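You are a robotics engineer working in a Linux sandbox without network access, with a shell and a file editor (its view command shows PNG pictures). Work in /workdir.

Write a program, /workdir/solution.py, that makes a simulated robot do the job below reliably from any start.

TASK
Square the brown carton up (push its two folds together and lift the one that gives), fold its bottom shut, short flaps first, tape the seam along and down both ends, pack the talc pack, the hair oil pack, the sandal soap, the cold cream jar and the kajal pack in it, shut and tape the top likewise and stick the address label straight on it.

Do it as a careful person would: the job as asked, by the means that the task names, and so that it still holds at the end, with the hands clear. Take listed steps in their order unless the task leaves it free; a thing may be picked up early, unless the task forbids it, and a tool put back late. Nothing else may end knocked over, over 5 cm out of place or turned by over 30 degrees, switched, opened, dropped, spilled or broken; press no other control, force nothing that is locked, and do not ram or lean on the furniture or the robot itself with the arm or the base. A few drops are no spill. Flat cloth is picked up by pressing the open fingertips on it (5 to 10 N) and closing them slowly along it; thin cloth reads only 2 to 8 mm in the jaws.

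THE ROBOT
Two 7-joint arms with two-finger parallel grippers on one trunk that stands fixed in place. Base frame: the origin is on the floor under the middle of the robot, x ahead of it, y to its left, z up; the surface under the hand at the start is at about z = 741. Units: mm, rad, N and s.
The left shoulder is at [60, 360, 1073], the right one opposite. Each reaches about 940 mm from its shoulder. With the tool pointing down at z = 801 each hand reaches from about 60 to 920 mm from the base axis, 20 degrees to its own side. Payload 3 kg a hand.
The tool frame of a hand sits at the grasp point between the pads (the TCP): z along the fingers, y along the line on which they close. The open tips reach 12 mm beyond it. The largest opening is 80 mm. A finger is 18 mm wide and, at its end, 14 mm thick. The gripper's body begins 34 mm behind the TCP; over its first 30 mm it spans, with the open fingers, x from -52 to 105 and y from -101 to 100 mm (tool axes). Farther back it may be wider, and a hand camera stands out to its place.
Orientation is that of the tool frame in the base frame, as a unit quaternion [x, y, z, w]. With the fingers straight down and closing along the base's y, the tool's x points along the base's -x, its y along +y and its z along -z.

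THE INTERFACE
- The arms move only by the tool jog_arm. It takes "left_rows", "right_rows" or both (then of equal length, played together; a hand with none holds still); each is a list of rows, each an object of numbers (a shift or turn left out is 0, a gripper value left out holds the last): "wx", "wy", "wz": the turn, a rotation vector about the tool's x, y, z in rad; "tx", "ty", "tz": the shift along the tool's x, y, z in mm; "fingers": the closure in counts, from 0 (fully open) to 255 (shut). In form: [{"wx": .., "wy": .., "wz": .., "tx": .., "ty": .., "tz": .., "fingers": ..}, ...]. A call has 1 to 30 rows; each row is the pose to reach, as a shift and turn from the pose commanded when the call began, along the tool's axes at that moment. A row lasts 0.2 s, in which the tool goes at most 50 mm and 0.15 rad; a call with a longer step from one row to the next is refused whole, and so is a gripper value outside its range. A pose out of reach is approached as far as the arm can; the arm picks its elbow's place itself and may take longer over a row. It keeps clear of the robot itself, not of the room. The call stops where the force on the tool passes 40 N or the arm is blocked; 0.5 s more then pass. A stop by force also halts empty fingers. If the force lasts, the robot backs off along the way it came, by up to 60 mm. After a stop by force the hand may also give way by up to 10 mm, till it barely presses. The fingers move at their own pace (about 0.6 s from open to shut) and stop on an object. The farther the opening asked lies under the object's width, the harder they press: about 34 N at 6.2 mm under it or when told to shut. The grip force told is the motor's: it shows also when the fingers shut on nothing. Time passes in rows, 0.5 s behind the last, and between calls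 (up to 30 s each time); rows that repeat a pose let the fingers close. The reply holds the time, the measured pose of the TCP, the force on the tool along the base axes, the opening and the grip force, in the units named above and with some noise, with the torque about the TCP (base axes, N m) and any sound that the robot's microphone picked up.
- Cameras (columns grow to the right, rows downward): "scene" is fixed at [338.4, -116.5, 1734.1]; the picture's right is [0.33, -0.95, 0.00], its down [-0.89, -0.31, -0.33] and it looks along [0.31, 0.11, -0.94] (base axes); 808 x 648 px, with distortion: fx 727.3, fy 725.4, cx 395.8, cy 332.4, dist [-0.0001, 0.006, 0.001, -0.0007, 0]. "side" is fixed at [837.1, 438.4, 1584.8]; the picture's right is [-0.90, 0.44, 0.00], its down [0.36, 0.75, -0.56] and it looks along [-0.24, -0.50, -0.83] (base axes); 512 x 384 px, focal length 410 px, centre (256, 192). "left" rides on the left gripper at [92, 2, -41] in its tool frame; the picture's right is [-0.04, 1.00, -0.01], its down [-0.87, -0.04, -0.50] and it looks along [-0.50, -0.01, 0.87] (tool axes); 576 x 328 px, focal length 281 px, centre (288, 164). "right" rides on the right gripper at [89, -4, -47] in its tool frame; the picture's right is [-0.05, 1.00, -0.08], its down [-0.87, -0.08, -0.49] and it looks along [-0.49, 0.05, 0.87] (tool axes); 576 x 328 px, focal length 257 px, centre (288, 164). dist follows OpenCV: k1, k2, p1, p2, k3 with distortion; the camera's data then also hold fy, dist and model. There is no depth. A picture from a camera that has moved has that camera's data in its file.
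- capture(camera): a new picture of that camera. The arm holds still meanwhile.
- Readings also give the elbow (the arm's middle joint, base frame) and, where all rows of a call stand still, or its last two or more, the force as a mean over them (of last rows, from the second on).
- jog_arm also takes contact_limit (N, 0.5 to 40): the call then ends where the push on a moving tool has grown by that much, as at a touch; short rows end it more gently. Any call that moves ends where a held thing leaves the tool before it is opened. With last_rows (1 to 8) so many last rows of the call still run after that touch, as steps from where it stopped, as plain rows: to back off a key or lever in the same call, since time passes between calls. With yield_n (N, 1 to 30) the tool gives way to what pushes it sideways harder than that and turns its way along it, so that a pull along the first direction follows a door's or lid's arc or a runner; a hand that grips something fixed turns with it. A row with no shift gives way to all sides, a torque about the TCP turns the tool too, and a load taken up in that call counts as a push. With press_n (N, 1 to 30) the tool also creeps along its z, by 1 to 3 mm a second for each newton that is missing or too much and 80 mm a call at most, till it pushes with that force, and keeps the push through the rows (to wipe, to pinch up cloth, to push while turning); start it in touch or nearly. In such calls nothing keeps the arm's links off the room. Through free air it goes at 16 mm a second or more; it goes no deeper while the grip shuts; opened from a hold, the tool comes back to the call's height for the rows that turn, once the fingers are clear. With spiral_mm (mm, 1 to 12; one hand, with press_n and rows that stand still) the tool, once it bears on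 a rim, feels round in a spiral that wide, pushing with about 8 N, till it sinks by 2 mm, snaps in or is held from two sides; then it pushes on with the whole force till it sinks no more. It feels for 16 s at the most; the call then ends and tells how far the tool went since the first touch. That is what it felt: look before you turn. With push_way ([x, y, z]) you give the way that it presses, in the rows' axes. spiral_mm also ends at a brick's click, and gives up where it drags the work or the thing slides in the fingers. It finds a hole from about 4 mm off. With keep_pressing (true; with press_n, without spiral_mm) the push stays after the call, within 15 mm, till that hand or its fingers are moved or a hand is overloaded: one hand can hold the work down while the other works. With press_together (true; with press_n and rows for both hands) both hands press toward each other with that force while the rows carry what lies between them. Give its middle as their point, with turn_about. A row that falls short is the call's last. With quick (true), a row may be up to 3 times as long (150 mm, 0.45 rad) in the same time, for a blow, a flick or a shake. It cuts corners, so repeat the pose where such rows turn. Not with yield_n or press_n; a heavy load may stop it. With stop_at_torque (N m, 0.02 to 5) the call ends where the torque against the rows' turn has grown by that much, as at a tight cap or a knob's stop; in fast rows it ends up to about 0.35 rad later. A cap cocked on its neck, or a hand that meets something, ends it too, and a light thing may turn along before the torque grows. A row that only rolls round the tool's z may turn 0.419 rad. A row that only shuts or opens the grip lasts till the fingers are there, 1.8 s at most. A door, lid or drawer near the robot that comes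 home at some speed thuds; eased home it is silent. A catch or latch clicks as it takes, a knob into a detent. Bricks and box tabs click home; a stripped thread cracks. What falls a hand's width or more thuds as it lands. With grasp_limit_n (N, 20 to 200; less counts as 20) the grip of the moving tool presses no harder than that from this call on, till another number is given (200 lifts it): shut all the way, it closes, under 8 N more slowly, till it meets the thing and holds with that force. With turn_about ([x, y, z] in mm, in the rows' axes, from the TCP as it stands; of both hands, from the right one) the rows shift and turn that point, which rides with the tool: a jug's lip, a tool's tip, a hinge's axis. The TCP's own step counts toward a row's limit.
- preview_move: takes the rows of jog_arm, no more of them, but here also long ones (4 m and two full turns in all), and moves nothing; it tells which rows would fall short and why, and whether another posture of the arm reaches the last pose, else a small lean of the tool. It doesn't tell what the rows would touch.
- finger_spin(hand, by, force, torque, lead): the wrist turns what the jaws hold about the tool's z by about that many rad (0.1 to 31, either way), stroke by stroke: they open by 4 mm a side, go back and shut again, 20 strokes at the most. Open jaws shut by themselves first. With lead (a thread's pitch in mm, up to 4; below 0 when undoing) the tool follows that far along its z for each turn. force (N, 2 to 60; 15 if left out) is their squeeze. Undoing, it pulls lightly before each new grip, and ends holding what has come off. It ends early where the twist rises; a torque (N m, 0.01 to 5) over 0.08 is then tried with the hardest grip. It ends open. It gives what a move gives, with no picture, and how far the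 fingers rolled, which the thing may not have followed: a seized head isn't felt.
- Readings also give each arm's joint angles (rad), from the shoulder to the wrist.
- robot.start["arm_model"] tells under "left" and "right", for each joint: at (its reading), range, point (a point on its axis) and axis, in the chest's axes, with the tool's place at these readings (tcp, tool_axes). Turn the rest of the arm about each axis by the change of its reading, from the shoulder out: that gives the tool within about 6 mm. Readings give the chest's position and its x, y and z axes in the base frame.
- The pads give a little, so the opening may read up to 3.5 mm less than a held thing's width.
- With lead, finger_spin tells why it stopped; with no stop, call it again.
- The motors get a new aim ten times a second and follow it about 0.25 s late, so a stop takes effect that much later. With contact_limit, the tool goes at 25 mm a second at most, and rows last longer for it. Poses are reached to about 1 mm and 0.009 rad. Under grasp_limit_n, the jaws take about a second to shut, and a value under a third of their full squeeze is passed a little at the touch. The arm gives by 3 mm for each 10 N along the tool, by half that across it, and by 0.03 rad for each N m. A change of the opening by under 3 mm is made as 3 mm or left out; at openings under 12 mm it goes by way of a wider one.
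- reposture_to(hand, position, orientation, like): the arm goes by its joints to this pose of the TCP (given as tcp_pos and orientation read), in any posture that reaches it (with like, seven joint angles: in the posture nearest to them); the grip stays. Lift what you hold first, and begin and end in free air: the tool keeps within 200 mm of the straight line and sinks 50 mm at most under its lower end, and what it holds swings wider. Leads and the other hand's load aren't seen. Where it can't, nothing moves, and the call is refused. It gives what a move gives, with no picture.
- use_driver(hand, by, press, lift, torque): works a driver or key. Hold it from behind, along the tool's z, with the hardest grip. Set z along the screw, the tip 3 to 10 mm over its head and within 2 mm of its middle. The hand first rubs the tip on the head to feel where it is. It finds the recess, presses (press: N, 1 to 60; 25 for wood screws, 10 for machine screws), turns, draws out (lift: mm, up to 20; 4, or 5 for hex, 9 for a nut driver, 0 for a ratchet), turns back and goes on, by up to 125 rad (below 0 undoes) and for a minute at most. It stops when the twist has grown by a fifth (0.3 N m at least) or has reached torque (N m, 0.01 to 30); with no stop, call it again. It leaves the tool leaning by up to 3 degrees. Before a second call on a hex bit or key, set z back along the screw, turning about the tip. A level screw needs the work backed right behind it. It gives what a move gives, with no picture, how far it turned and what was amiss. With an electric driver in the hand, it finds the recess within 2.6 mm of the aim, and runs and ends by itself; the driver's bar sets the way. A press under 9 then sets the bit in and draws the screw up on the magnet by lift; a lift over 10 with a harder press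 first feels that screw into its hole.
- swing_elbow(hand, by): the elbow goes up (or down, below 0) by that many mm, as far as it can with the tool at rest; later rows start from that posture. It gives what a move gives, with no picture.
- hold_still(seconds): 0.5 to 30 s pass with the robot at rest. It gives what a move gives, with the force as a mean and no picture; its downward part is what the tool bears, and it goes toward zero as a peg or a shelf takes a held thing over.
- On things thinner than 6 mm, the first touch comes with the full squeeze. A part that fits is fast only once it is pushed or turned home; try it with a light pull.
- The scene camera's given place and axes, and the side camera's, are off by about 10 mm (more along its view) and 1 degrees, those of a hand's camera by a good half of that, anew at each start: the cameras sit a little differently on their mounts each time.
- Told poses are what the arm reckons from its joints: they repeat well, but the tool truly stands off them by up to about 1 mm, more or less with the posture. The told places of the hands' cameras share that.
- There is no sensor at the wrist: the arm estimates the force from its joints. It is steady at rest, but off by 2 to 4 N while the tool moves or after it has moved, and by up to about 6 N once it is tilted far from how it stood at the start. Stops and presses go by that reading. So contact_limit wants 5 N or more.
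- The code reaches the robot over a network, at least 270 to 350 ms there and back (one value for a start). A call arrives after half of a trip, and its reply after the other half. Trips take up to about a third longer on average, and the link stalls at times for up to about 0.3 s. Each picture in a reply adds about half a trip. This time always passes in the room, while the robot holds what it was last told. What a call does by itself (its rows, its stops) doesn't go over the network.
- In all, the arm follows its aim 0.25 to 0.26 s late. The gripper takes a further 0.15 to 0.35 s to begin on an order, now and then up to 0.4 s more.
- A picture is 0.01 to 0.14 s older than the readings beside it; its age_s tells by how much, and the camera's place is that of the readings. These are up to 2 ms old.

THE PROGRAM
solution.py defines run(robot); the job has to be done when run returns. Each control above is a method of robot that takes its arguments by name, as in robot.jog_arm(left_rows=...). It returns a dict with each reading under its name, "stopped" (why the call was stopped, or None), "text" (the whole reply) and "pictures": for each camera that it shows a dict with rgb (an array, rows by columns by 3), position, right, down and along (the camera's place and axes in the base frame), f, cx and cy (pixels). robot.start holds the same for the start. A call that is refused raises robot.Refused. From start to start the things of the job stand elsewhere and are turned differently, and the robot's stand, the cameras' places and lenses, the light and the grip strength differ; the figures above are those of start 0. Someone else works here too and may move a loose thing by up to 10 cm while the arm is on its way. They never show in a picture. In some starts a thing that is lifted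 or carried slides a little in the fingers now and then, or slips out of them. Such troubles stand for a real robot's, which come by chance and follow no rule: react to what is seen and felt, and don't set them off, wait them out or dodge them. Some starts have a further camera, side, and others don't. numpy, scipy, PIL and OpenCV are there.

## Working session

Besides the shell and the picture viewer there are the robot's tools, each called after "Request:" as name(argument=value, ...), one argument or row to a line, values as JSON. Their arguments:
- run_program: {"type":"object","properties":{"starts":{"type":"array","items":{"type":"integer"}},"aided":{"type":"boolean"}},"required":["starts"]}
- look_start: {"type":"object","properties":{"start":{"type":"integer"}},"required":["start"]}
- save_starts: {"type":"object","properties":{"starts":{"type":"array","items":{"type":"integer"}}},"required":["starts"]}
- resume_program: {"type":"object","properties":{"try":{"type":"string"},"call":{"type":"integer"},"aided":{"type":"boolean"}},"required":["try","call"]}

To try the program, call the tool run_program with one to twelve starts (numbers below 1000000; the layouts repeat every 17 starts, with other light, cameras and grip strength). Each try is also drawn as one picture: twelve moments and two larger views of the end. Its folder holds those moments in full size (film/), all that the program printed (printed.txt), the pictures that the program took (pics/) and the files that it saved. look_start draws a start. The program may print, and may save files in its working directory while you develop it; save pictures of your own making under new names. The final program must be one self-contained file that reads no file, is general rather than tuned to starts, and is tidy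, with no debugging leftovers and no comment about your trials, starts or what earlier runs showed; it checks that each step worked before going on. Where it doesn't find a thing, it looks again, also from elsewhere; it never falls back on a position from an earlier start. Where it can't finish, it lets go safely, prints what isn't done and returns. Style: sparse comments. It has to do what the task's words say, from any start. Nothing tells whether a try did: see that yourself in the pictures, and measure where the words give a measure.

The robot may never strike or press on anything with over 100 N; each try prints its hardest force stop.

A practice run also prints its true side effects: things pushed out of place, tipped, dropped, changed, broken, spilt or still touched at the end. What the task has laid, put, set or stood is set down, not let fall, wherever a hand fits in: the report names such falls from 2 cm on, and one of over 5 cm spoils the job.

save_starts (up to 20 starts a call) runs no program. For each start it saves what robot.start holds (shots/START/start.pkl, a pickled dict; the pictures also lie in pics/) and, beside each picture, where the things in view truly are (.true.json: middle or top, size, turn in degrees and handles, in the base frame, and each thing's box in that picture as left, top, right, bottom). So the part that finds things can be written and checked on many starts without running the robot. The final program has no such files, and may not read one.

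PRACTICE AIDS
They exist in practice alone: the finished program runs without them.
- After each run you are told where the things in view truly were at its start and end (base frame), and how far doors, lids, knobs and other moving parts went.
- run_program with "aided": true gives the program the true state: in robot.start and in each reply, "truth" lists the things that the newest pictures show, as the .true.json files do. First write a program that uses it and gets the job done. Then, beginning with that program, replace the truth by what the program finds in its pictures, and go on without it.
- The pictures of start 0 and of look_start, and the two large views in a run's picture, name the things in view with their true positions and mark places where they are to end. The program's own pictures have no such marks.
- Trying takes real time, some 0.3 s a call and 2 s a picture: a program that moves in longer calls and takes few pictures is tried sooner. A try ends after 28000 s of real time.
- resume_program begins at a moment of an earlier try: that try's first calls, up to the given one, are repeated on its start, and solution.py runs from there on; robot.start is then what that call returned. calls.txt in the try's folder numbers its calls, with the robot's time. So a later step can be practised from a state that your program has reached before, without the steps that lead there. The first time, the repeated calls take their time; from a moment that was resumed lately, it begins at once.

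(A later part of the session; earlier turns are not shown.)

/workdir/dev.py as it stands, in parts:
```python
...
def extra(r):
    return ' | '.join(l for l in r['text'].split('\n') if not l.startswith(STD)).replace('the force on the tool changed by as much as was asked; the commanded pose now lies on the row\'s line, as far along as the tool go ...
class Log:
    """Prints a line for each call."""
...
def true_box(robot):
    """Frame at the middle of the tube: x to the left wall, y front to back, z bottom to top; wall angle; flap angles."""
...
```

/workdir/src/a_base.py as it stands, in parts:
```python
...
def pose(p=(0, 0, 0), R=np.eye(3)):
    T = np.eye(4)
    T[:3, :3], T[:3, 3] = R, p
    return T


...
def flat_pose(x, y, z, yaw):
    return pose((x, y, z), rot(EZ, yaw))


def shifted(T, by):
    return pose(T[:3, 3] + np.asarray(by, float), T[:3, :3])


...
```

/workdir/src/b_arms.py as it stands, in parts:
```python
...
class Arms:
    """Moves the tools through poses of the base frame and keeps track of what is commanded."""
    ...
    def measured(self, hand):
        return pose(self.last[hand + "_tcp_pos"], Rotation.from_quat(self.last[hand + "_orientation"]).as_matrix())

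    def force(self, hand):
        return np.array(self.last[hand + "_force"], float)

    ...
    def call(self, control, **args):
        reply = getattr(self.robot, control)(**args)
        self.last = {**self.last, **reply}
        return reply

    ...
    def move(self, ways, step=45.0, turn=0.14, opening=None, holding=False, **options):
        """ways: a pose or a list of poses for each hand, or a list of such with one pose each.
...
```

```bash
cd /workdir; cat exp/flaps_ok.py; ls runs; ls runs/031_start13; cat runs/031_start13/solution.py
```

```text
import sys; sys.path.insert(0,'/workdir')
from dev import *
def run(robot):
    robot = Log(robot, True); A = Arms(robot)
    zt=733
    def rep(*w):
        B,a,fl=true_box(robot); print(*w,A.force('left').round(),A.force('right').round(),f'a{a:.0f}',(inv(K)@B)[:2,3].round(),*[f'{k}{v}' for k,v in sorted(fl.items()) if v])
    def shot(*cs):
        for c in cs: A.call('capture', camera=c)
    K=flat_pose(670.5,-227,zt+172,6)
    T=22
    def P(f,side,x,g=None,r=26,r2=46,out=0,dz=0):
        o={}
        for h,s in zip(HANDS,(1,-1)):
            roll,span=30,94
            for _ in range(4):
                R=rot(EY,-side*roll)@rot(EX,s*T)@aim(-s*EY,EZ)
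                sup=lambda n:2+9*abs(n@R[:,0])+7*abs(n@R[:,1])
                n=np.array([0,s*np.cos(rad(f)),np.sin(rad(f))]); d=np.array([0,-s*np.sin(rad(f)),np.cos(rad(f))])
                tip=np.array([side*x,s*(112+out),-4+dz])+r*d+n*(sup(n)-min(f/5,4))
                if g is not None:
                    n=np.array([side*np.cos(rad(g)),0,np.sin(rad(g))]); d=np.array([-side*np.sin(rad(g)),0,np.cos(rad(g))])
                    v=np.array([side*77,tip[1],0])+r2*d+n*sup(n)-tip
                    roll,span=deg(np.arctan2(v[2],side*v[0])),min(94,np.linalg.norm(v))
            y=R[:,1]*np.sign(R[0,1])*side
            o[h]=K@pose(tip+y*span/2,R)@pose((0,0,-12))
        return o,span-14
    def Q(x,z,y=84,roll=0,t=22):
        return {h:K@pose((x,s*y,z),rot(EY,roll)@rot(EX,s*t)@aim(-s*EY,EZ))@pose((0,0,-12)) for h,s in zip(HANDS,(1,-1))}
    def go(ps,**k): assert not A.move([p[0] for p in ps],opening=[p[1] for p in ps],**k)
    A.move({h:shifted(A.cmd[h],(0,s*30,60)) for h,s in zip(HANDS,(1,-1))})
    go([P(0,-1,15,out=30)]); shot('scene')
    go([P(f,-1,15) for f in range(0,106,7)],step=8); rep('short')
    for side,x,g0,g1,r2 in ((-1,15,0,60,50),(-1,-10,24,99,54),(1,15,0,60,50),(1,-10,24,99,54)):
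        if (side,x)!=(-1,15):
            go([P(80,side,x+22,out=50,dz=10),P(80,side,x+22,dz=10),P(80,side,x,g0,r2=r2,dz=10),P(105,side,x,g0,r2=r2)],step=8); rep('in')
        for g in range(g0,g1,15):
            go([P(105,side,x+(k-g0)/12,k,r2=r2) for k in range(g,min(g+15,g1)+1,3)],step=2.5); rep(min(g+15,g1),A.width('left'))
        go([P(105,side,x+(k-g0)/12,k,r2=r2) for k in range(g1,g1//2-12,-6)],step=5)
        go([P(80,side,x,g1//2-12,r2=r2,dz=8),P(80,side,x,g1//2-12,r2=r2,out=50,dz=8)],step=10); rep('out')
    A.move([Q(0,100,140),Q(0,100,70)],opening=80,step=15); rep('straddle'); shot('side')
    for g in (30,45,60,75,90,93):
        r=60; A.move(Q(0,r*np.cos(rad(g))+11,70),opening=min(80,2*(79-r*np.sin(rad(g)))),step=5); rep(g)
    shot('side')
    A.move(Q(0,90,70),step=10); rep('off'); shot('side','scene')
002_start13
003_start13
004_start13
005_start13
006_start13
007_start13
008_start13
009_start13
010_start13
011_start13
012_start13
013_start13
014_start14
015_start14
016_start14
017_start14
018_start13
019_start13
020_start13
021_start13
022_start13
023_start13
024_start13
025_start13
026_start13
027_start13
028_start13
029_start13
030_start13
031_start13
032_start13
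033_start13
calls.txt
film
film.png
pics
printed.txt
solution.py
import sys; sys.path.insert(0,'/workdir')
from dev import *
def run(robot):
    robot = Log(robot, True); A = Arms(robot)
    zt=733
    def rep(*w):
        B,a,fl=true_box(robot); print(*w,A.force('left').round(),A.force('right').round(),f'a{a:.0f}',(inv(K)@B)[:2,3].round() if B is not None else '',*[f'{k}{v}' for k,v in sorted(fl.items()) if v])
    def shot(*cs):
        for c in cs: A.call('capture', camera=c)
    K=flat_pose(671.5,-227,zt+174,6)
    A.move({'right':[shifted(A.cmd['right'],(0,-100,60)),pose((700,-650,930),DOWN)]},opening=80); shot('right')
    t = robot.T['red tape gun']; G = flat_pose(*t['handles'][0], t['yaw']); print(t)
    H = pose((45,0,-3.5),rot(EX,-8)@aim(-EZ,-EX))
    assert not A.move({'right': shifted(G@H,(0,0,60))}, opening=45)
    A.move({'right': G@H}, contact_limit=8); A.grip('right', 0)
    G2=flat_pose(660,-660,762,20)
    A.move({'right':[shifted(G@H,(0,0,30)),shifted(G2@H,(0,0,30))]},step=20); A.move({'right':shifted(G2@H,(0,0,1))},step=6); A.grip('right',60)
    A.move({'right':shifted(G2@H,(0,0,150))}); shot('right')
    t = robot.T['red tape gun']; G = flat_pose(*t['handles'][0], t['yaw']); print(t)
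    H = pose((-5,0,4), rot(EY,-40)@aim(-EZ,EX))
    repo(A,'right',[shifted(G@H,(0,0,130)),G@H],zmin=950)
    assert not A.move({'right': shifted(G@H,(0,0,50))}, opening=45)
    A.move({'right': G@H}, contact_limit=8)
    A.grip('right', 0); print(A.width('right'))
    A.move({'right': [shifted(A.cmd['right'],(0,0,80)),shifted(A.cmd['right'],(-120,50,400))]}, step=25)
    def gun(y,z,th):
        x = -np.cos(rad(th))*EY - np.sin(rad(th))*EZ
        n = np.cross(EZ,EY)
        return K@pose((0,y,z),np.column_stack([x,np.cross(n,x),n]))@pose((-234,32,0))@H
    repo(A,'right',[gun(-200,60,130),gun(-130,-45,130),gun(-114,12,100),gun(114,12,60),gun(126,-45,20)],zmin=1000,n=80)
    shot('scene')
    L=lambda z,y=70:K@pose((0,y,z),rot(EX,35)@aim(-EY,EZ))@pose((9,0,-12))
    A.move({'left':L(70)},opening=70); A.move({'left':L(-4)},step=6); rep('held')
    A.move({'right':gun(-145,-45,130)},step=15)
    A.move({'right':gun(-115,-45,130)},contact_limit=5); rep('wall')
    print((inv(K)@A.cmd['right']@inv(H)@pose((234,-32,0)))[:3,3]); shot('scene','side')
```

```bash
cd /workdir; cat runs/032_start13/printed.txt | head -40; cat runs/033_start13/printed.txt | head -14
cat > solution.py <<'EOF'
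import sys; sys.path.insert(0,'/workdir')
from dev import *
def run(robot):
    robot = Log(robot, 2); A = Arms(robot)
    zt=733
    H = pose((-5,0,4), rot(EY,-40)@aim(-EZ,EX))
    def rep(*w):
        B,a,fl=true_box(robot); print(robot.n,*w,A.force('left')[2].round(),A.force('right').round(),(inv(K)@A.measured('right')@inv(H)@pose((234,-32,0)))[1:3,3].round(),(inv(K)@B)[:2,3].round() if B is not None else '',*[f'{k}{v}' for k,v in sorted(fl.items()) if v not in (0,90)],extra(A.last))
        if B is not None: assert abs((inv(K)@B)[1,3])<15
    def shot(*cs):
        for c in cs: A.call('capture', camera=c)
    K=flat_pose(671.5,-227,zt+174,6.5)
    def gun(y,z,th):
        x = -np.cos(rad(th))*EY - np.sin(rad(th))*EZ
        n = np.cross(EZ,EY)
        return K@pose((0,y,z),np.column_stack([x,np.cross(n,x),n]))@pose((-234,32,0))@H
    L=lambda z,y=70:K@pose((0,y,z),rot(EX,35)@aim(-EY,EZ))@pose((9,0,-12))
    A.move({'left':L(70)},opening=70); A.move({'left':L(-11)},step=6); rep('held')
    def go(*p):
        assert not A.move({'right':[gun(*q) for q in p]},step=6,turn=.05); rep(p[-1])
    A.move({'right':gun(-145,-45,130)},step=15); rep('free')
    for y in (-127,-124): go((y,-45,130))
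    go((-124,-25,130)); go((-124,0,120))
    go((-123,6,115),(-120,11,112)); go((-114,13,110)); go((-105,11,105));  go((-90,10,100)); go((-70,9,100)); go((-10,9,100)); shot('scene','side')
    A.move({'left':[L(30),L(90,200),pose((530,400,1050),DOWN)]},step=25); rep('left off')
    go((30,9,90)); go((70,9,70)); go((108,9,50)); go((116,9,45)); go((121,6,45),(124,0,45)); go((124,-20,45)); go((124,-45,45)); shot('scene','side')
    go((140,-45,45)); go((170,-25,45)); go((200,0,45)); go((200,60,45)); shot('scene','side')
    A.move({'right':[gun(100,120,70),gun(-250,120,110)]}); shot('scene','side')
EOF
```

```text
held [-1.  0. 26.] [-2. -1. -1.] [-127.  -50.] [  1.  -0. -52.] bb90 fb90
  [2] 303.2 jog_arm  R [ 703.4 -519.7 1047.1] F[-1.2 -3.9 -0.3] w22.0  heard: rip
(-122, -25, 130) [-1. -0. 26.] [-1. -4. -0.] [-126.  -26.] [  1.  -0. -52.] bb90 fb90
  [3] 305.7 jog_arm  R [ 701.8 -503.5 1088.9] F[-0.7 -1.9  2.3] w22.0  heard: rip, rip
(-122, 0, 125) [-2.  0. 26.] [-1. -2.  2.] [-120.    5.] [  1.  -0. -52.] bb90 fb90
(-114, 9, 115) [-3.  0. 26.] [-1.  1.  0.] [-111.   13.] [  1.  -0. -52.] bb90 fb90
(-70, 9, 110) [-3.  0. 26.] [-0.  0. -2.] [-66.  14.] [  1.  -0. -52.] bb90 fb90
  [8] 315.7 jog_arm  R [ 681.7 -341.  1135.2] F[-0.6  0.6 -2.2] w22.0  heard: snap
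(-10, 9, 110) [-3.  0. 26.] [-1.  1. -2.] [-6. 15.] [  1.  -0. -52.] bb90 fb90
left off [-1. -0.  2.] [-0.  1. -3.] [-6. 15.] [  1.  -0. -52.] bb90 fb90
held 17.0 [-1.  1. -1.] [-200.   60.] [ 0. -0.] 
(-130, -45, 130) 16.0 [-2.  0.  0.] [-130.  -44.] [ 0. -0.] 
(-127, -45, 130) 16.0 [-2. -0. -0.] [-128.  -45.] [ 0. -0.] heard: rip
(-125, -45, 130) 16.0 [-2. -2.  0.] [-128.  -46.] [ 0. -0.] 
(-123, -45, 130) 16.0 [-1. -3.  0.] [-128.  -48.] [ 0. -0.] 
(-121, -45, 130) 16.0 [-1. -4. -0.] [-127.  -48.] [ 0. -0.] 
(-121, -25, 130) 15.0 [-2. -4. -1.] [-127.  -29.] [0. 0.] 
(-121, -4, 125) 15.0 [-0. -2. -3.] [-125.   -6.] [0. 1.] heard: rip
(-112, 6, 115) 16.0 [-1. -3. -0.] [-120.    3.] [1. 4.] heard: rip
(-70, 6, 110) 19.0 [ 1. -5. -2.] [-79.   4.] [4. 8.] heard: rip
(-10, 6, 110) 16.0 [ 0. -6. -2.] [-23.   2.] [ 5. 34.] 
left off -1.0 [-1.  1. -3.] [-10.   6.] [  2. 158.] bb52 fb52 lb87 rb87 
(30, 8, 90) 0.0 [ 0.  2. -2.] [30.  8.] [  2. 158.] bb52 fb52 lb87 rb87 
(70, 8, 70) -1.0 [-1.  2. -3.] [70.  8.] [  8. 191.] bb51 fb51 lb87 rb87 
```

Request:
resume_program(
  try="031_start13",
  call=137,
  aided=true,
)

```text
start 13: the program ran to its end; ended at 363 s after 34 calls; force stops 0; side effects: parcel gun is still touched; picture: runs/034_start13/film.png
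truly, at the start (base frame, mm): brown carton middle [754.0, -189.0, 735.0], turned -78.0 degrees; talc pack middle [846.0, -1.0, 747.0], turned -8.0 degrees; brown carton inside top [713.0, -198.0, 811.0], turned -78.0 degrees; hair oil pack middle [584.0, 14.0, 750.0], turned 125.0 degrees; sandal soap middle [597.0, 115.0, 746.0], turned 62.0 degrees; cold cream jar middle [683.0, 210.0, 751.0], turned -65.0 degrees; kajal pack middle [746.0, -17.0, 742.0], turned -84.0 degrees; address label middle [827.0, 122.0, 808.0], turned -84.0 degrees; brown carton front bottom flap middle [670.0, -207.0, 735.0], turned to 0.0 degrees (shut 90.0, open 0.0); brown carton left bottom flap middle [666.0, -172.0, 741.0], turned to 0.0 degrees (shut 90.0, open 0.0); brown carton back bottom flap middle [701.0, -353.0, 744.0], turned to 0.0 degrees (shut 90.0, open 0.0); brown carton right bottom flap middle [712.0, -387.0, 737.0], turned to -0.0 degrees (shut 90.0, open 0.0); label feeder middle [853.0, 125.0, 770.0], turned -84.0 degrees; brown carton left wall middle [747.0, -155.0, 741.0], turned to 2.0 degrees (shut 90.0, open 0.0); brown carton back wall middle [785.0, -336.0, 744.0], turned to 178.0 degrees (shut 90.0, open 0.0); brown carton left top flap middle [828.0, -138.0, 741.0], turned to 0.0 degrees (shut 90.0, open 0.0)
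truly, at the end (base frame, mm): brown carton middle [596.0, -236.0, 857.0], turned -84.0 degrees; talc pack middle [846.0, -1.0, 747.0], turned -8.0 degrees; brown carton inside top [672.0, -228.0, 899.0], turned -84.0 degrees; hair oil pack middle [588.0, -22.0, 750.0], turned 124.0 degrees; sandal soap middle [597.0, 115.0, 746.0], turned 62.0 degrees; cold cream jar middle [683.0, 210.0, 751.0], turned -65.0 degrees; kajal pack middle [746.0, -17.0, 742.0], turned -84.0 degrees; address label middle [827.0, 122.0, 808.0], turned -84.0 degrees; red tape gun middle [710.0, -568.0, 1142.0], turned 97.0 degrees; brown carton right bottom flap middle [681.0, -303.0, 901.0], turned to 90.0 degrees (shut 90.0, open 0.0)
truly, parts that move: brown carton front bottom flap turns from 90 (shut) to 0 (open) degrees: 0 at the start, 0 to 90.3 on the way, 90.3 at the end; brown carton left bottom flap turns from 90 (shut) to 0 (open) degrees: 0 at the start, 0 to 90 on the way, 90 at the end; brown carton back bottom flap turns from 90 (shut) to 0 (open) degrees: 0 at the start, 0 to 90.3 on the way, 90.3 at the end; brown carton right bottom flap turns from 90 (shut) to 0 (open) degrees: -0 at the start, -0 to 90 on the way, 90 at the end; brown carton left wall turns from 90 (shut) to 0 (open) degrees: 2 at the start, 2 to 89 on the way, 88.9 at the end; brown carton back wall turns from 90 (shut) to 0 (open) degrees: 178 at the start, 91 to 178 on the way, 91.1 at the end; brown carton left top flap turns from 90 (shut) to 0 (open) degrees: 0 at the start, 0 to 0 on the way, 0 at the end; brown carton right top flap turns from 90 (shut) to 0 (open) degrees: -0 at the start, -0 to -0 on the way, -0 at the end
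2 held 20.0 [-1.  1. -1.] [-200.   60.] [ 0. -0.] 
3 free 20.0 [-1. -0.  0.] [-145.  -44.] [ 0. -0.] 
4 (-127, -45, 130) 20.0 [-0. -1.  1.] [-128.  -46.] [ 0. -0.] heard: rip
5 (-124, -45, 130) 20.0 [ 0. -3.  1.] [-128.  -47.] [ 0. -0.] 
6 (-124, -25, 130) 20.0 [ 0. -2. -1.] [-127.  -27.] [ 0. -0.] 
7 (-124, 0, 120) 21.0 [-1. -3.  1.] [-126.    1.] [ 0. -0.] heard: rip, rip
8 (-120, 11, 112) 21.0 [-1.  2. -3.] [-118.   12.] [ 0. -0.] 
9 (-114, 13, 110) 21.0 [-0.  1. -2.] [-113.   13.] [ 0. -0.] 
10 (-105, 11, 105) 21.0 [ 1. -0.  2.] [-103.   13.] [ 0. -0.] heard: rip
11 (-90, 10, 100) 21.0 [-0.  1.  3.] [-86.  13.] [ 0. -0.] heard: rip
12 (-70, 9, 100) 21.0 [0. 0. 6.] [-67.  13.] [ 0. -0.] heard: rip
13 (-10, 9, 100) 21.0 [-2.  1.  5.] [-6. 13.] [ 0. -0.] heard: rip, rip
16 left off -0.0 [0. 2. 5.] [-6. 13.] [0. 0.] 
17 (30, 9, 90) -1.0 [1. 0. 9.] [33. 13.] [0. 0.] bt2 heard: rip, rip
18 (70, 9, 70) -1.0 [-2.  2.  8.] [67. 13.] [ 1. -0.] heard: rip, rip
19 (108, 9, 50) -2.0 [-0.  4.  2.] [106.  12.] [ 1. -0.] heard: rip, rip
20 (116, 9, 45) -2.0 [-1.  5. -4.] [118.   8.] [ 1. -2.] 
21 (124, 0, 45) -2.0 [-1.  4. -4.] [124.   0.] [ 1. -2.] 
22 (124, -20, 45) -1.0 [-0.  4. -5.] [125. -20.] [ 1. -2.] 
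23 (124, -45, 45) -1.0 [-1.  4. -4.] [124. -45.] [ 1. -2.] 
26 (140, -45, 45) -1.0 [-1.  3. -5.] [140. -45.] [ 1. -2.] 
27 (170, -25, 45) -1.0 [-2.  3. -4.] [171. -26.] [ 1. -2.] 
28 (200, 0, 45) -1.0 [-2.  4. -5.] [201.  -1.] [ 1. -2.] 
29 (200, 60, 45) -1.0 [-0.  4. -4.] [200.  60.] [ 1. -2.] heard: snap
```

```bash
cd /workdir; ls runs/034_start13/pics | grep png; cat crop.py; python crop.py v/a.png 671 -227 900 220 500 $(ls runs/034_start13/pics/*.png | tail -8)
```

```text
184_scene.png
199_scene.png
200_side.png
210_scene.png
211_side.png
216_scene.png
217_side.png
219_scene.png
220_side.png
"""crop.py out x y z half_mm px files... : crops round a base point"""
import sys; from dev import *
out=sys.argv[1]; p=np.array(list(map(float,sys.argv[2:5]))); half=float(sys.argv[5]); n=int(sys.argv[6]); ims=[]
for f in sys.argv[7:]:
    v=load(f); c=v.project(p); r=half*v.f[0]/apply(inv(v.T),p)[2]; s=n/2/r
    im=cv2.warpAffine(v.rgb,np.array([[s,0,n/2-s*c[0]],[0,s,n/2-s*c[1]]]),(n,n),flags=cv2.INTER_CUBIC)
    cv2.putText(im,f.split('/')[-1],(3,12),0,.4,(255,255,0),1); ims.append(im)
k=max(1,1500//n)
while len(ims)>k and len(ims)%k: ims.append(ims[0]*0)
save(out,np.vstack([np.hstack(ims[i:i+k]) for i in range(0,len(ims),k)]))
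```

View /workdir/v/a.png

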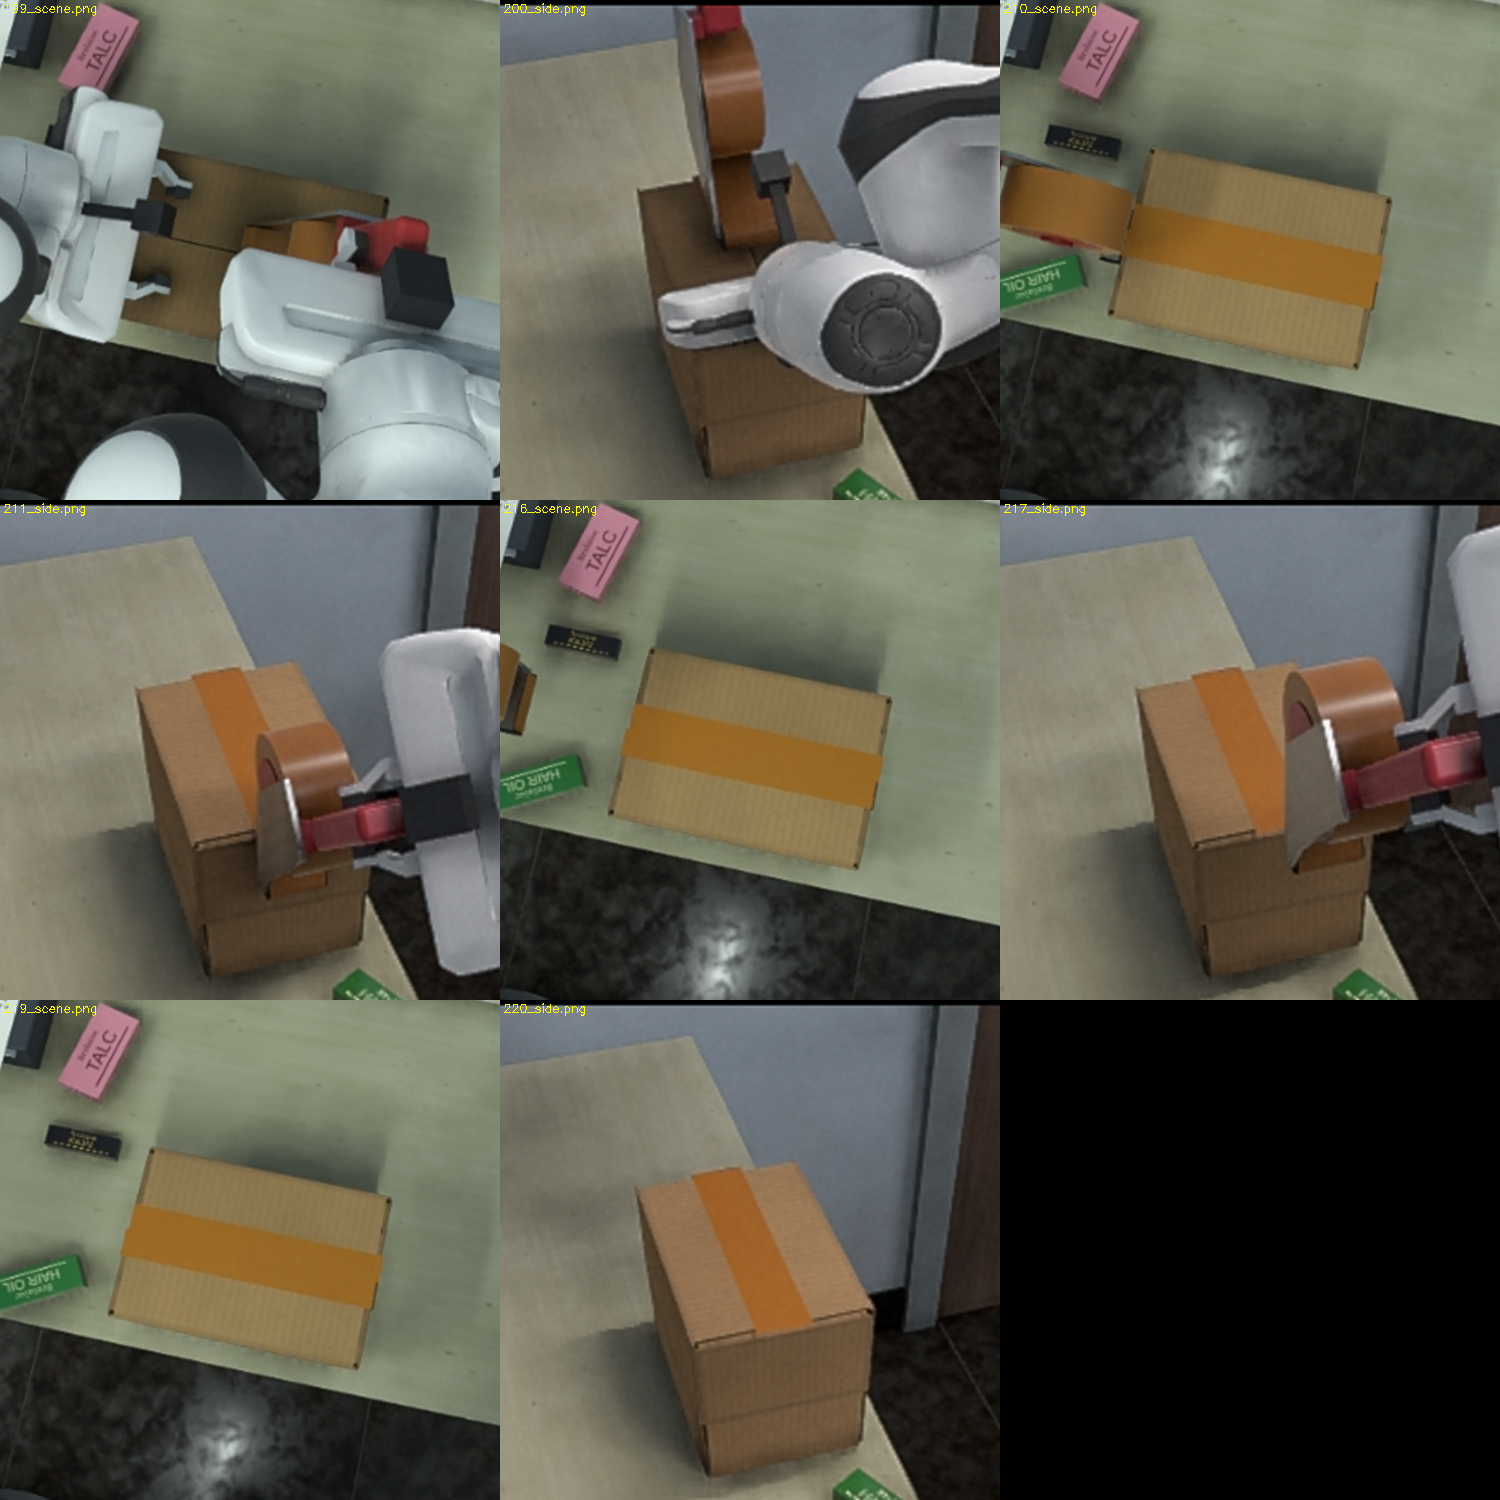

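```bash
cd /workdir
cat > solution.py <<'EOF'
import sys; sys.path.insert(0,'/workdir')
from dev import *
def run(robot):
    robot = Log(robot, 2); A = Arms(robot)
    zt=733
    H = pose((-5,0,4), rot(EY,-40)@aim(-EZ,EX))
    def rep(*w):
        B,a,fl=true_box(robot); print(robot.n,*w,A.force('left')[2].round(),A.force('right').round(),(inv(K)@A.measured('right')@inv(H)@pose((234,-32,0)))[1:3,3].round(1),(inv(K)@B)[:2,3].round() if B is not None else '',*[f'{k}{v}' for k,v in sorted(fl.items()) if v not in (0,90)],extra(A.last))
        if B is not None: assert abs((inv(K)@B)[1,3])<35
    def shot(*cs):
        for c in cs: A.call('capture', camera=c)
    K=flat_pose(671.5,-227,zt+174,6.5)
    def gun(y,z,th):
        x = -np.cos(rad(th))*EY - np.sin(rad(th))*EZ
        n = np.cross(EZ,EY)
        return K@pose((0,y,z),np.column_stack([x,np.cross(n,x),n]))@pose((-234,32,0))@H
    L=lambda z,y=70:K@pose((0,y,z),rot(EX,35)@aim(-EY,EZ))@pose((9,0,-12))
    A.move({'left':L(70)},opening=70); A.move({'left':L(-11)},step=6); rep('held')
    def go(*p):
        assert not A.move({'right':[gun(*q) for q in p]},step=6,turn=.05); rep(p[-1])
    A.move({'right':gun(-145,-85,130)},step=15); rep('free')
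    for y in (-130,-129,-128,-127,-126,-124): go((y,-85,130))
    for z in range(-78,1,6): go((-124,z,130))
    go((-123,6,115),(-120,11,112),(-114,13,110),(-105,11,105),(-90,10,100),(-70,9,100),(-10,9,100))
    A.move({'left':[L(30),L(90,200),pose((530,400,1050),DOWN)]},step=25); rep('left off')
    go((30,9,90),(70,9,70),(108,9,50)); go((116,9,45)); go((121,6,45),(124,0,45))
    for k in range(1,9): go((124-2*k,-8*k,45))
    go((140,-45,45)); go((170,-25,45)); go((200,0,45)); go((200,60,45))
    A.move({'right':[gun(100,120,70),gun(-250,120,110)]}); shot('scene','side')
EOF
```

```text
(no output)
```

Request:
resume_program(
  try="031_start13",
  call=137,
  aided=true,
)

```text
start 13: the program ran to its end; ended at 379 s after 45 calls; force stops 0; side effects: parcel gun is still touched; picture: runs/035_start13/film.png
truly, at the start (base frame, mm): brown carton middle [754.0, -189.0, 735.0], turned -78.0 degrees; talc pack middle [846.0, -1.0, 747.0], turned -8.0 degrees; brown carton inside top [713.0, -198.0, 811.0], turned -78.0 degrees; hair oil pack middle [584.0, 14.0, 750.0], turned 125.0 degrees; sandal soap middle [597.0, 115.0, 746.0], turned 62.0 degrees; cold cream jar middle [683.0, 210.0, 751.0], turned -65.0 degrees; kajal pack middle [746.0, -17.0, 742.0], turned -84.0 degrees; address label middle [827.0, 122.0, 808.0], turned -84.0 degrees; brown carton front bottom flap middle [670.0, -207.0, 735.0], turned to 0.0 degrees (shut 90.0, open 0.0); brown carton left bottom flap middle [666.0, -172.0, 741.0], turned to 0.0 degrees (shut 90.0, open 0.0); brown carton back bottom flap middle [701.0, -353.0, 744.0], turned to 0.0 degrees (shut 90.0, open 0.0); brown carton right bottom flap middle [712.0, -387.0, 737.0], turned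 to -0.0 degrees (shut 90.0, open 0.0); label feeder middle [853.0, 125.0, 770.0], turned -84.0 degrees; brown carton left wall middle [747.0, -155.0, 741.0], turned to 2.0 degrees (shut 90.0, open 0.0); brown carton back wall middle [785.0, -336.0, 744.0], turned to 178.0 degrees (shut 90.0, open 0.0); brown carton left top flap middle [828.0, -138.0, 741.0], turned to 0.0 degrees (shut 90.0, open 0.0)
truly, at the end (base frame, mm): brown carton middle [596.0, -251.0, 857.0], turned -83.0 degrees; talc pack middle [846.0, -1.0, 747.0], turned -8.0 degrees; brown carton inside top [672.0, -241.0, 899.0], turned -83.0 degrees; hair oil pack middle [588.0, -22.0, 750.0], turned 124.0 degrees; sandal soap middle [597.0, 115.0, 746.0], turned 62.0 degrees; cold cream jar middle [683.0, 210.0, 751.0], turned -65.0 degrees; kajal pack middle [746.0, -17.0, 742.0], turned -84.0 degrees; address label middle [827.0, 122.0, 808.0], turned -84.0 degrees; red tape gun middle [709.0, -569.0, 1142.0], turned 97.0 degrees; brown carton right bottom flap middle [682.0, -316.0, 901.0], turned to 90.0 degrees (shut 90.0, open 0.0); brown carton right wall middle [686.0, -354.0, 857.0], turned to 88.9 degrees (shut 90.0, open 0.0)
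truly, parts that move: brown carton front bottom flap turns from 90 (shut) to 0 (open) degrees: 0 at the start, 0 to 90.3 on the way, 90.3 at the end; brown carton left bottom flap turns from 90 (shut) to 0 (open) degrees: 0 at the start, 0 to 90 on the way, 90 at the end; brown carton back bottom flap turns from 90 (shut) to 0 (open) degrees: 0 at the start, 0 to 90.3 on the way, 90.3 at the end; brown carton right bottom flap turns from 90 (shut) to 0 (open) degrees: -0 at the start, -0 to 90 on the way, 90 at the end; brown carton left wall turns from 90 (shut) to 0 (open) degrees: 2 at the start, 2 to 89 on the way, 88.9 at the end; brown carton back wall turns from 90 (shut) to 0 (open) degrees: 178 at the start, 91 to 178 on the way, 91.1 at the end; brown carton left top flap turns from 90 (shut) to 0 (open) degrees: 0 at the start, 0 to 0 on the way, 0 at the end; brown carton right wall turns from 90 (shut) to 0 (open) degrees: 89 at the start, 88.9 to 89 on the way, 88.9 at the end
2 held 20.0 [-1.  1. -1.] [-199.9   60.1] [ 0. -0.] 
3 free 20.0 [-2.  0.  1.] [-144.7  -84.8] [ 0. -0.] 
4 (-130, -85, 130) 20.0 [-1.  2. -1.] [-129.5  -85.2] [ 0. -0.] 
5 (-129, -85, 130) 20.0 [-1.  2. -0.] [-128.9  -84.6] [ 0. -0.] 
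6 (-128, -85, 130) 21.0 [-1.  1. -0.] [-128.   -84.3] [ 0. -0.] 
7 (-127, -85, 130) 20.0 [-1.  0. -0.] [-127.9  -85.7] [ 0. -0.] 
8 (-126, -85, 130) 20.0 [-1. -0. -1.] [-128.   -85.7] [ 0. -0.] 
9 (-124, -85, 130) 20.0 [-1. -2. -1.] [-127.9  -87.1] [ 0. -0.] 
10 (-124, -78, 130) 20.0 [-2. -2. -1.] [-127.3  -79.7] [ 0. -0.] 
11 (-124, -72, 130) 20.0 [-2. -2. -2.] [-127.2  -74. ] [ 0. -0.] 
12 (-124, -66, 130) 20.0 [-2. -2. -2.] [-127.3  -67.9] [ 0. -0.] 
13 (-124, -60, 130) 20.0 [-2. -2. -2.] [-127.1  -61.9] [ 0. -0.] 
14 (-124, -54, 130) 20.0 [-2. -3. -1.] [-127.4  -56.4] [ 0. -0.] 
15 (-124, -48, 130) 20.0 [-1. -2. -1.] [-126.8  -49. ] [ 0. -0.] 
16 (-124, -42, 130) 20.0 [-0. -2. -2.] [-127.3  -44. ] [ 0. -0.] 
17 (-124, -36, 130) 20.0 [ 0. -2. -2.] [-126.9  -37.7] [ 0. -0.] 
18 (-124, -30, 130) 20.0 [ 1. -2. -2.] [-126.9  -31.6] [ 0. -0.] 
19 (-124, -24, 130) 20.0 [-1. -2. -1.] [-126.7  -24.5] [ 0. -0.] 
20 (-124, -18, 130) 20.0 [-1. -3. -2.] [-126.6  -19.4] [ 0. -0.] 
21 (-124, -12, 130) 21.0 [-1. -3. -1.] [-126.8  -13.1] [0. 0.] 
22 (-124, -6, 130) 20.0 [-2. -3. -2.] [-127.1   -7.7] [0. 0.] 
23 (-124, 0, 130) 20.0 [-2. -2. -0.] [-125.7    0.7] [0. 0.] 
25 (-10, 9, 100) 21.0 [-1.  0.  5.] [-5.4 12.8] [0. 0.] heard: rip, rip
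26 left off -2.0 [-1.  2.  4.] [-5.3 12.7] [0. 0.] 
28 (108, 9, 50) -0.0 [-2.  2.  2.] [106.9  11.5] [0. 0.] heard: rip, rip, rip
29 (116, 9, 45) 0.0 [-1.  3. -5.] [118.4   7.5] [-0. -1.] 
30 (124, 0, 45) -0.0 [-2.  3. -4.] [124.9  -0.3] [-0. -1.] 
31 (122, -8, 45) -0.0 [-2.  4. -4.] [122.8  -8.1] [-0. -3.] 
32 (120, -16, 45) -0.0 [-0.  4. -4.] [121.7 -15.3] [-1. -4.] 
33 (118, -24, 45) -0.0 [-1.  5. -4.] [119.7 -24. ] [-1. -6.] 
34 (116, -32, 45) -0.0 [-1.  4. -4.] [117.4 -32. ] [-1. -8.] 
35 (114, -40, 45) -0.0 [-1.  4. -5.] [115.2 -39.6] [ -1. -10.] 
36 (112, -48, 45) -0.0 [-1.  4. -5.] [113.  -47.7] [ -1. -12.] 
37 (110, -56, 45) -0.0 [-1.  5. -4.] [111.2 -55.6] [ -1. -14.] 
38 (108, -64, 45) -0.0 [-2.  5. -5.] [109.9 -63.9] [ -1. -16.] 
39 (140, -45, 45) -0.0 [-1.  5. -5.] [140.7 -44.3] [ -1. -16.] 
40 (170, -25, 45) -0.0 [-2.  4. -5.] [171.1 -25.3] [ -1. -16.] 
41 (200, 0, 45) -0.0 [-2.  3. -3.] [200.9   0.7] [ -1. -16.] heard: snap
42 (200, 60, 45) -0.0 [-0.  3. -4.] [201.4  61.3] [ -1. -16.]
```

```bash
cd /workdir; python crop.py v/a.png 671 -227 900 200 450 $(ls runs/035_start13/pics/*.png | tail -2); ls runs/035_start13/film
```

```text
00_289s.png
01_290s.png
02_290s.png
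03_305s.png
04_328s.png
05_328s.png
06_350s.png
07_350s.png
08_369s.png
09_378s.png
10_378s.png
11_379s.png
```

View /workdir/v/a.png

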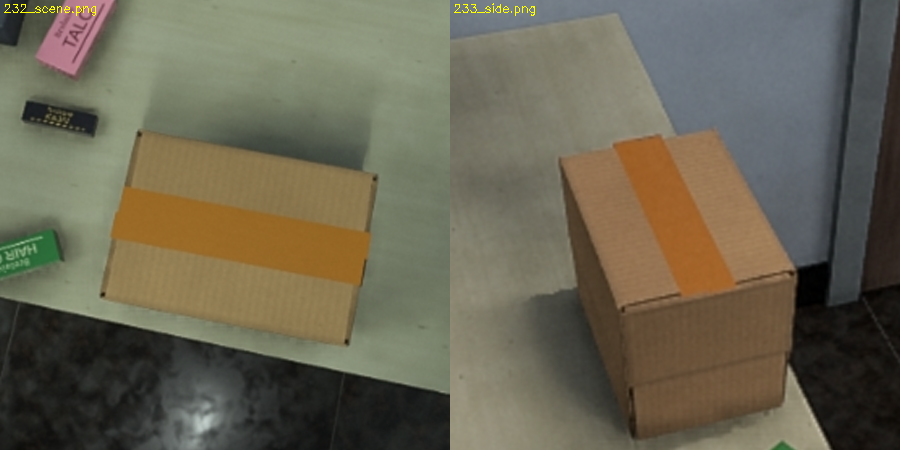

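```bash
cd /workdir; cat > solution.py <<'EOF'
import sys; sys.path.insert(0,'/workdir')
from dev import *
def run(robot):
    robot = Log(robot, 2); A = Arms(robot)
    zt=733
    H = pose((-5,0,4), rot(EY,-40)@aim(-EZ,EX))
    def rep(*w):
        B,a,fl=true_box(robot); print(*w,A.force('left')[2].round(),A.force('right')[1:].round(),A.last['right_ft_torque'][0],(inv(K)@A.measured('right')@inv(H)@pose((234,-32,0)))[1:3,3].round(1),(inv(K)@B)[1,3].round() if B is not None else '',extra(A.last))
        if B is not None: assert abs((inv(K)@B)[1,3])<35
    def shot(*cs):
        for c in cs: A.call('capture', camera=c)
    K=flat_pose(671.5,-227,zt+174,6.5)
    def gun(y,z,th):
        x = -np.cos(rad(th))*EY - np.sin(rad(th))*EZ
        n = np.cross(EZ,EY)
        return K@pose((0,y,z),np.column_stack([x,np.cross(n,x),n]))@pose((-234,32,0))@H
    L=lambda z,y=70:K@pose((0,y,z),rot(EX,35)@aim(-EY,EZ))@pose((9,0,-12))
    A.move({'left':L(70)},opening=70); A.move({'left':L(-16)},step=6); rep('held')
    def go(*p):
        assert not A.move({'right':[gun(*q) for q in p]},step=6,turn=.05); rep(*p[-1])
    A.move({'right':gun(-145,-45,100)},step=15); rep('free')
    for y in range(-129,-112):
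        go((y,-45,100))
        if 'rip' in extra(A.last): break
    y+=2
    for z in range(-52,-85,-8): go((y,z,100))
    go((y,-45,100))
    for z in range(-40,1,5): go((y,z,100))
    for y,z in ((-121,5),(-119,9),(-114,11),(-110,11),(-105,10),(-100,10),(-95,10),(-90,10),(-85,10),(-80,10),(-75,10),(-70,10)): go((y,z,100))
    A.move({'right':[gun(-70,60,100),gun(-250,120,110)]}); shot('scene','right')
EOF
```

```text
(no output)
```

Request:
resume_program(
  try="031_start13",
  call=137,
  aided=true,
)

```text
start 13: the program ran to its end; ended at 347 s after 44 calls; force stops 0; side effects: parcel back bottom is still touched; parcel front bottom is still touched; parcel gun is still touched; picture: runs/036_start13/film.png
truly, at the start (base frame, mm): brown carton middle [754.0, -189.0, 735.0], turned -78.0 degrees; talc pack middle [846.0, -1.0, 747.0], turned -8.0 degrees; brown carton inside top [713.0, -198.0, 811.0], turned -78.0 degrees; hair oil pack middle [584.0, 14.0, 750.0], turned 125.0 degrees; sandal soap middle [597.0, 115.0, 746.0], turned 62.0 degrees; cold cream jar middle [683.0, 210.0, 751.0], turned -65.0 degrees; kajal pack middle [746.0, -17.0, 742.0], turned -84.0 degrees; address label middle [827.0, 122.0, 808.0], turned -84.0 degrees; brown carton front bottom flap middle [670.0, -207.0, 735.0], turned to 0.0 degrees (shut 90.0, open 0.0); brown carton left bottom flap middle [666.0, -172.0, 741.0], turned to 0.0 degrees (shut 90.0, open 0.0); brown carton back bottom flap middle [701.0, -353.0, 744.0], turned to 0.0 degrees (shut 90.0, open 0.0); brown carton right bottom flap middle [712.0, -387.0, 737.0], turned to -0.0 degrees (shut 90.0, open 0.0); label feeder middle [853.0, 125.0, 770.0], turned -84.0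 degrees; brown carton left wall middle [747.0, -155.0, 741.0], turned to 2.0 degrees (shut 90.0, open 0.0); brown carton back wall middle [785.0, -336.0, 744.0], turned to 178.0 degrees (shut 90.0, open 0.0); brown carton left top flap middle [828.0, -138.0, 741.0], turned to 0.0 degrees (shut 90.0, open 0.0)
truly, at the end (base frame, mm): brown carton middle [595.0, -233.0, 857.0], turned -84.0 degrees; talc pack middle [846.0, -1.0, 747.0], turned -8.0 degrees; brown carton inside top [671.0, -226.0, 899.0], turned -84.0 degrees; hair oil pack middle [588.0, -22.0, 750.0], turned 124.0 degrees; sandal soap middle [597.0, 115.0, 746.0], turned 62.0 degrees; cold cream jar middle [683.0, 210.0, 751.0], turned -65.0 degrees; kajal pack middle [746.0, -17.0, 742.0], turned -84.0 degrees; address label middle [827.0, 122.0, 808.0], turned -84.0 degrees; brown carton left bottom flap middle [664.0, -154.0, 901.0], turned to 90.0 degrees (shut 90.0, open 0.0); brown carton left wall middle [660.0, -116.0, 857.0], turned to 89.0 degrees (shut 90.0, open 0.0); brown carton front bottom flap middle [633.0, -230.0, 905.0], turned to 90.3 degrees (shut 90.0, open 0.0); brown carton back bottom flap middle [710.0, -224.0, 905.0], turned to 90.3 degrees (shut 90.0, open 0.0); brown carton back wall middle [748.0, -220.0, 857.0], turned to 91.0 degrees (shut 90.0, open 0.0); red tape gun middle [710.0, -569.0, 1142.0], turned 96.0 degrees; brown carton right bottom flap middle [680.0, -300.0, 901.0], turned to 90.0 degrees (shut 90.0, open 0.0); brown carton left top flap middle [660.0, -116.0, 774.0], turned to 0.0 degrees (shut 90.0, open 0.0)
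truly, parts that move: brown carton front bottom flap turns from 90 (shut) to 0 (open) degrees: 0 at the start, 0 to 90.3 on the way, 90.3 at the end; brown carton left bottom flap turns from 90 (shut) to 0 (open) degrees: 0 at the start, 0 to 90 on the way, 90 at the end; brown carton back bottom flap turns from 90 (shut) to 0 (open) degrees: 0 at the start, 0 to 90.3 on the way, 90.3 at the end; brown carton right bottom flap turns from 90 (shut) to 0 (open) degrees: -0 at the start, -0 to 90 on the way, 90 at the end; brown carton left wall turns from 90 (shut) to 0 (open) degrees: 2 at the start, 2 to 89 on the way, 89 at the end; brown carton back wall turns from 90 (shut) to 0 (open) degrees: 178 at the start, 91 to 178 on the way, 91 at the end; brown carton left top flap turns from 90 (shut) to 0 (open) degrees: 0 at the start, 0 to 0 on the way, 0 at the end
held 29.0 [ 1. -1.] -0.45 [-200.    60.1] -0.0 
free 29.0 [ 1. -1.] -0.15 [-144.9  -44.8] -0.0 
-129 -45 100 29.0 [ 2. -2.] -0.11 [-129.6  -44.8] -0.0 
-128 -45 100 29.0 [ 2. -2.] -0.22 [-128.1  -44.9] -0.0 
-127 -45 100 29.0 [ 2. -2.] -0.21 [-128.1  -45. ] -0.0 
-126 -45 100 29.0 [ 1. -2.] -0.39 [-127.6  -44.9] -0.0 
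-125 -45 100 29.0 [ 0. -2.] -0.66 [-127.6  -45.4] -0.0 
-124 -45 100 29.0 [-0. -2.] -0.65 [-127.4  -45.3] -0.0 
-123 -45 100 29.0 [-1. -2.] -0.8 [-127.2  -45.6] -0.0 
-122 -45 100 29.0 [-1. -2.] -0.91 [-127.   -46.1] -0.0 
-121 -45 100 29.0 [-1. -2.] -0.96 [-127.   -45.9] -0.0 
-120 -45 100 29.0 [-2. -2.] -1.0 [-126.7  -46.2] -0.0 
-119 -45 100 29.0 [-2. -2.] -1.16 [-126.1  -46.3] -0.0 heard: rip
-117 -52 100 29.0 [-2. -2.] -1.16 [-126.1  -53.1] -0.0 
-117 -60 100 29.0 [-2. -2.] -1.12 [-125.5  -61. ] -0.0 
-117 -68 100 29.0 [-2. -3.] -1.08 [-125.7  -68.6] -0.0 
-117 -76 100 29.0 [-2. -2.] -0.99 [-125.4  -76.7] -0.0 
-117 -84 100 29.0 [-2. -2.] -1.11 [-125.5  -84.5] -0.0 
-117 -45 100 29.0 [-3. -2.] -1.12 [-125.   -46.5] -0.0 
-117 -40 100 29.0 [-3. -3.] -1.05 [-124.8  -42.1] -0.0 
-117 -35 100 29.0 [-4. -2.] -0.97 [-125.  -37.] 0.0 heard: rip
-117 -30 100 29.0 [-3. -2.] -1.04 [-124.6  -31.3] 0.0 
-117 -25 100 28.0 [-3. -3.] -1.03 [-124.4  -26.3] 0.0 
-117 -20 100 29.0 [-3. -3.] -1.09 [-124.4  -21.8] 0.0 
-117 -15 100 29.0 [-3. -3.] -1.08 [-124.4  -16.6] 0.0 heard: rip
-117 -10 100 29.0 [-3. -3.] -0.96 [-124.3  -10.6] 0.0 
-117 -5 100 28.0 [-3. -3.] -0.84 [-124.2   -6.3] 0.0 
-117 0 100 29.0 [-3. -2.] -0.82 [-124.1   -0.9] 0.0 
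-121 5 100 30.0 [-1. -1.] -0.19 [-120.8    5.6] 0.0 
-119 9 100 29.0 [ 1. -2.] -0.1 [-117.8   10.1] 0.0 
-114 11 100 29.0 [ 0. -0.] -0.13 [-112.9   12.8] 0.0 
-110 11 100 29.0 [ 1. -0.] 0.1 [-107.9   13.2] 0.0 
-105 10 100 29.0 [0. 2.] 0.2 [-102.5   13.2] 0.0 heard: rip
-100 10 100 29.0 [1. 3.] 0.08 [-96.5  13.2] 0.0 
-95 10 100 29.0 [1. 5.] 0.01 [-91.3  13.1] 0.0 heard: rip
-90 10 100 29.0 [1. 4.] 0.1 [-86.4  13.1] 0.0 
-85 10 100 29.0 [1. 6.] 0.18 [-81.8  13.1] 0.0 
-80 10 100 29.0 [2. 5.] 0.13 [-77.   13.2] 0.0 
-75 10 100 29.0 [1. 5.] 0.11 [-72.1  13. ] 0.0 heard: rip
-70 10 100 29.0 [0. 5.] 0.19 [-67.7  12.9] 0.0
```

```bash
cd /workdir
grep -v '^  \[' runs/024_start13/printed.txt | cut -c1-170 | tail -22
cat > solution.py <<'EOF'
import sys; sys.path.insert(0,'/workdir')
from dev import *
def run(robot):
    robot = Log(robot, True); A = Arms(robot)
    zt=733
    def rep(*w):
        B,a,fl=true_box(robot); print(*w,A.force('left').round(),A.force('right').round(),f'a{a:.0f}',(inv(K)@B)[:2,3].round(),*[f'{k}{v}' for k,v in sorted(fl.items()) if v])
    def shot(*cs):
        for c in cs: A.call('capture', camera=c)
    K=flat_pose(670.5,-227,zt+172,6)
    def P(f,r=55,off=0,dz=0):
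        o={}
        for h,s in zip(HANDS,(1,-1)):
            t=np.interp(-f,[0,40,150],[90,90,40])
            R=rot(EX,s*t)@aim(-s*EY,EZ)@(rot(EZ,180) if 0 else np.eye(3))
            n=-np.array([0,s*np.cos(rad(f)),np.sin(rad(f))]); d=np.array([0,-s*np.sin(rad(f)),np.cos(rad(f))])
            tip=np.array([s*-22,s*112,-4+dz])+r*d+n*(2+9*abs(n@R[:,0])+off)
            o[h]=K@pose(tip,R)@pose((0,0,-12))
        return o
    A.move({h:shifted(A.cmd[h],(0,s*30,150)) for h,s in zip(HANDS,(1,-1))})
    print(A.move([P(0,off=8,dz=60),P(0,off=8)],opening=60,step=20)); shot('scene')
    f0=0
    for f1 in (-30,-60,-90,-110,-125,-140,-155):
        why=A.move([P(f) for f in range(f0,f1-1,-5)],step=6); rep(f1,why)
        f0=int(f1*.3/5)*5
        A.move([P(f) for f in range(f1,f0+1,5)]+[P(f0,off=10)],step=10); rep(' rest')
        if why: break
    shot('scene','side')
EOF
```

```text
L [-1.1  0.   1.6] R [ 0.6 -2.8  3. ] a=89 [ 671 -228  857] yaw96 xz-0 zz-90 
10 L [-2.4  5.5  3.3] R [ 2.5 -6.1  4.1] a=88 [ 673 -227  857] yaw98 xz-0 zz-90 lb8 rb7
30 L [-2.6  8.7  4.6] R [ 1.7 -8.   5.6] a=88 [ 673 -227  857] yaw98 xz-0 zz-90 lb24 rb25
-5 L [ 0.3 -1.5  1.1] R [ 0.7 -2.2  2.4] a=88 [ 673 -227  857] yaw98 xz0 zz-90 lb9 rb9
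60 L [-2.5 11.2  9.1] R [  0.  -12.2  11.1] a=88 [ 674 -228  857] yaw98 xz-0 zz-90 lb43 rb42
0 L [-2.1 -0.9  1.5] R [-0.1 -2.1  5.4] a=88 [ 672 -227  857] yaw98 xz-0 zz-90 lb19 rb19
75 L [-3.5 10.   9.3] R [  1.9 -11.5  11.8] a=88 [ 673 -228  857] yaw98 xz-0 zz-90 lb64 rb61
90 L [-0.6  2.5 10.5] R [ 0.6 -5.1 11.8] a=88 [ 672 -227  857] yaw98 xz0 zz-90 lb80 rb81
10 L [ 0.  -2.1  1.8] R [ 0.9 -2.6  4.4] a=88 [ 673 -227  857] yaw98 xz-0 zz-90 lb42 rb43
105 L [-1.  -1.   9.7] R [ 1.2 -1.6  9.8] a=88 [ 673 -227  857] yaw98 xz0 zz-90 lb98 rb99
20 L [-1.6 -1.9  0.9] R [ 0.3 -1.3  4.6] a=88 [ 673 -228  857] yaw98 xz-0 zz-90 lb50 rb50
120 L [-1.3 -2.5  7.7] R [-0.7 -0.7  8.6] a=88 [ 673 -227  857] yaw99 xz0 zz-90 lb113 rb114
20 L [-2.  -0.2  1.9] R [ 0.1 -1.8  4.8] a=88 [ 673 -228  857] yaw98 xz-0 zz-90 lb58 rb59
wait L [-2.  -0.2  1.7] R [ 0.1 -1.9  4.8] a=88 [ 673 -228  857] yaw98 xz-0 zz-90 lb58 rb59
```

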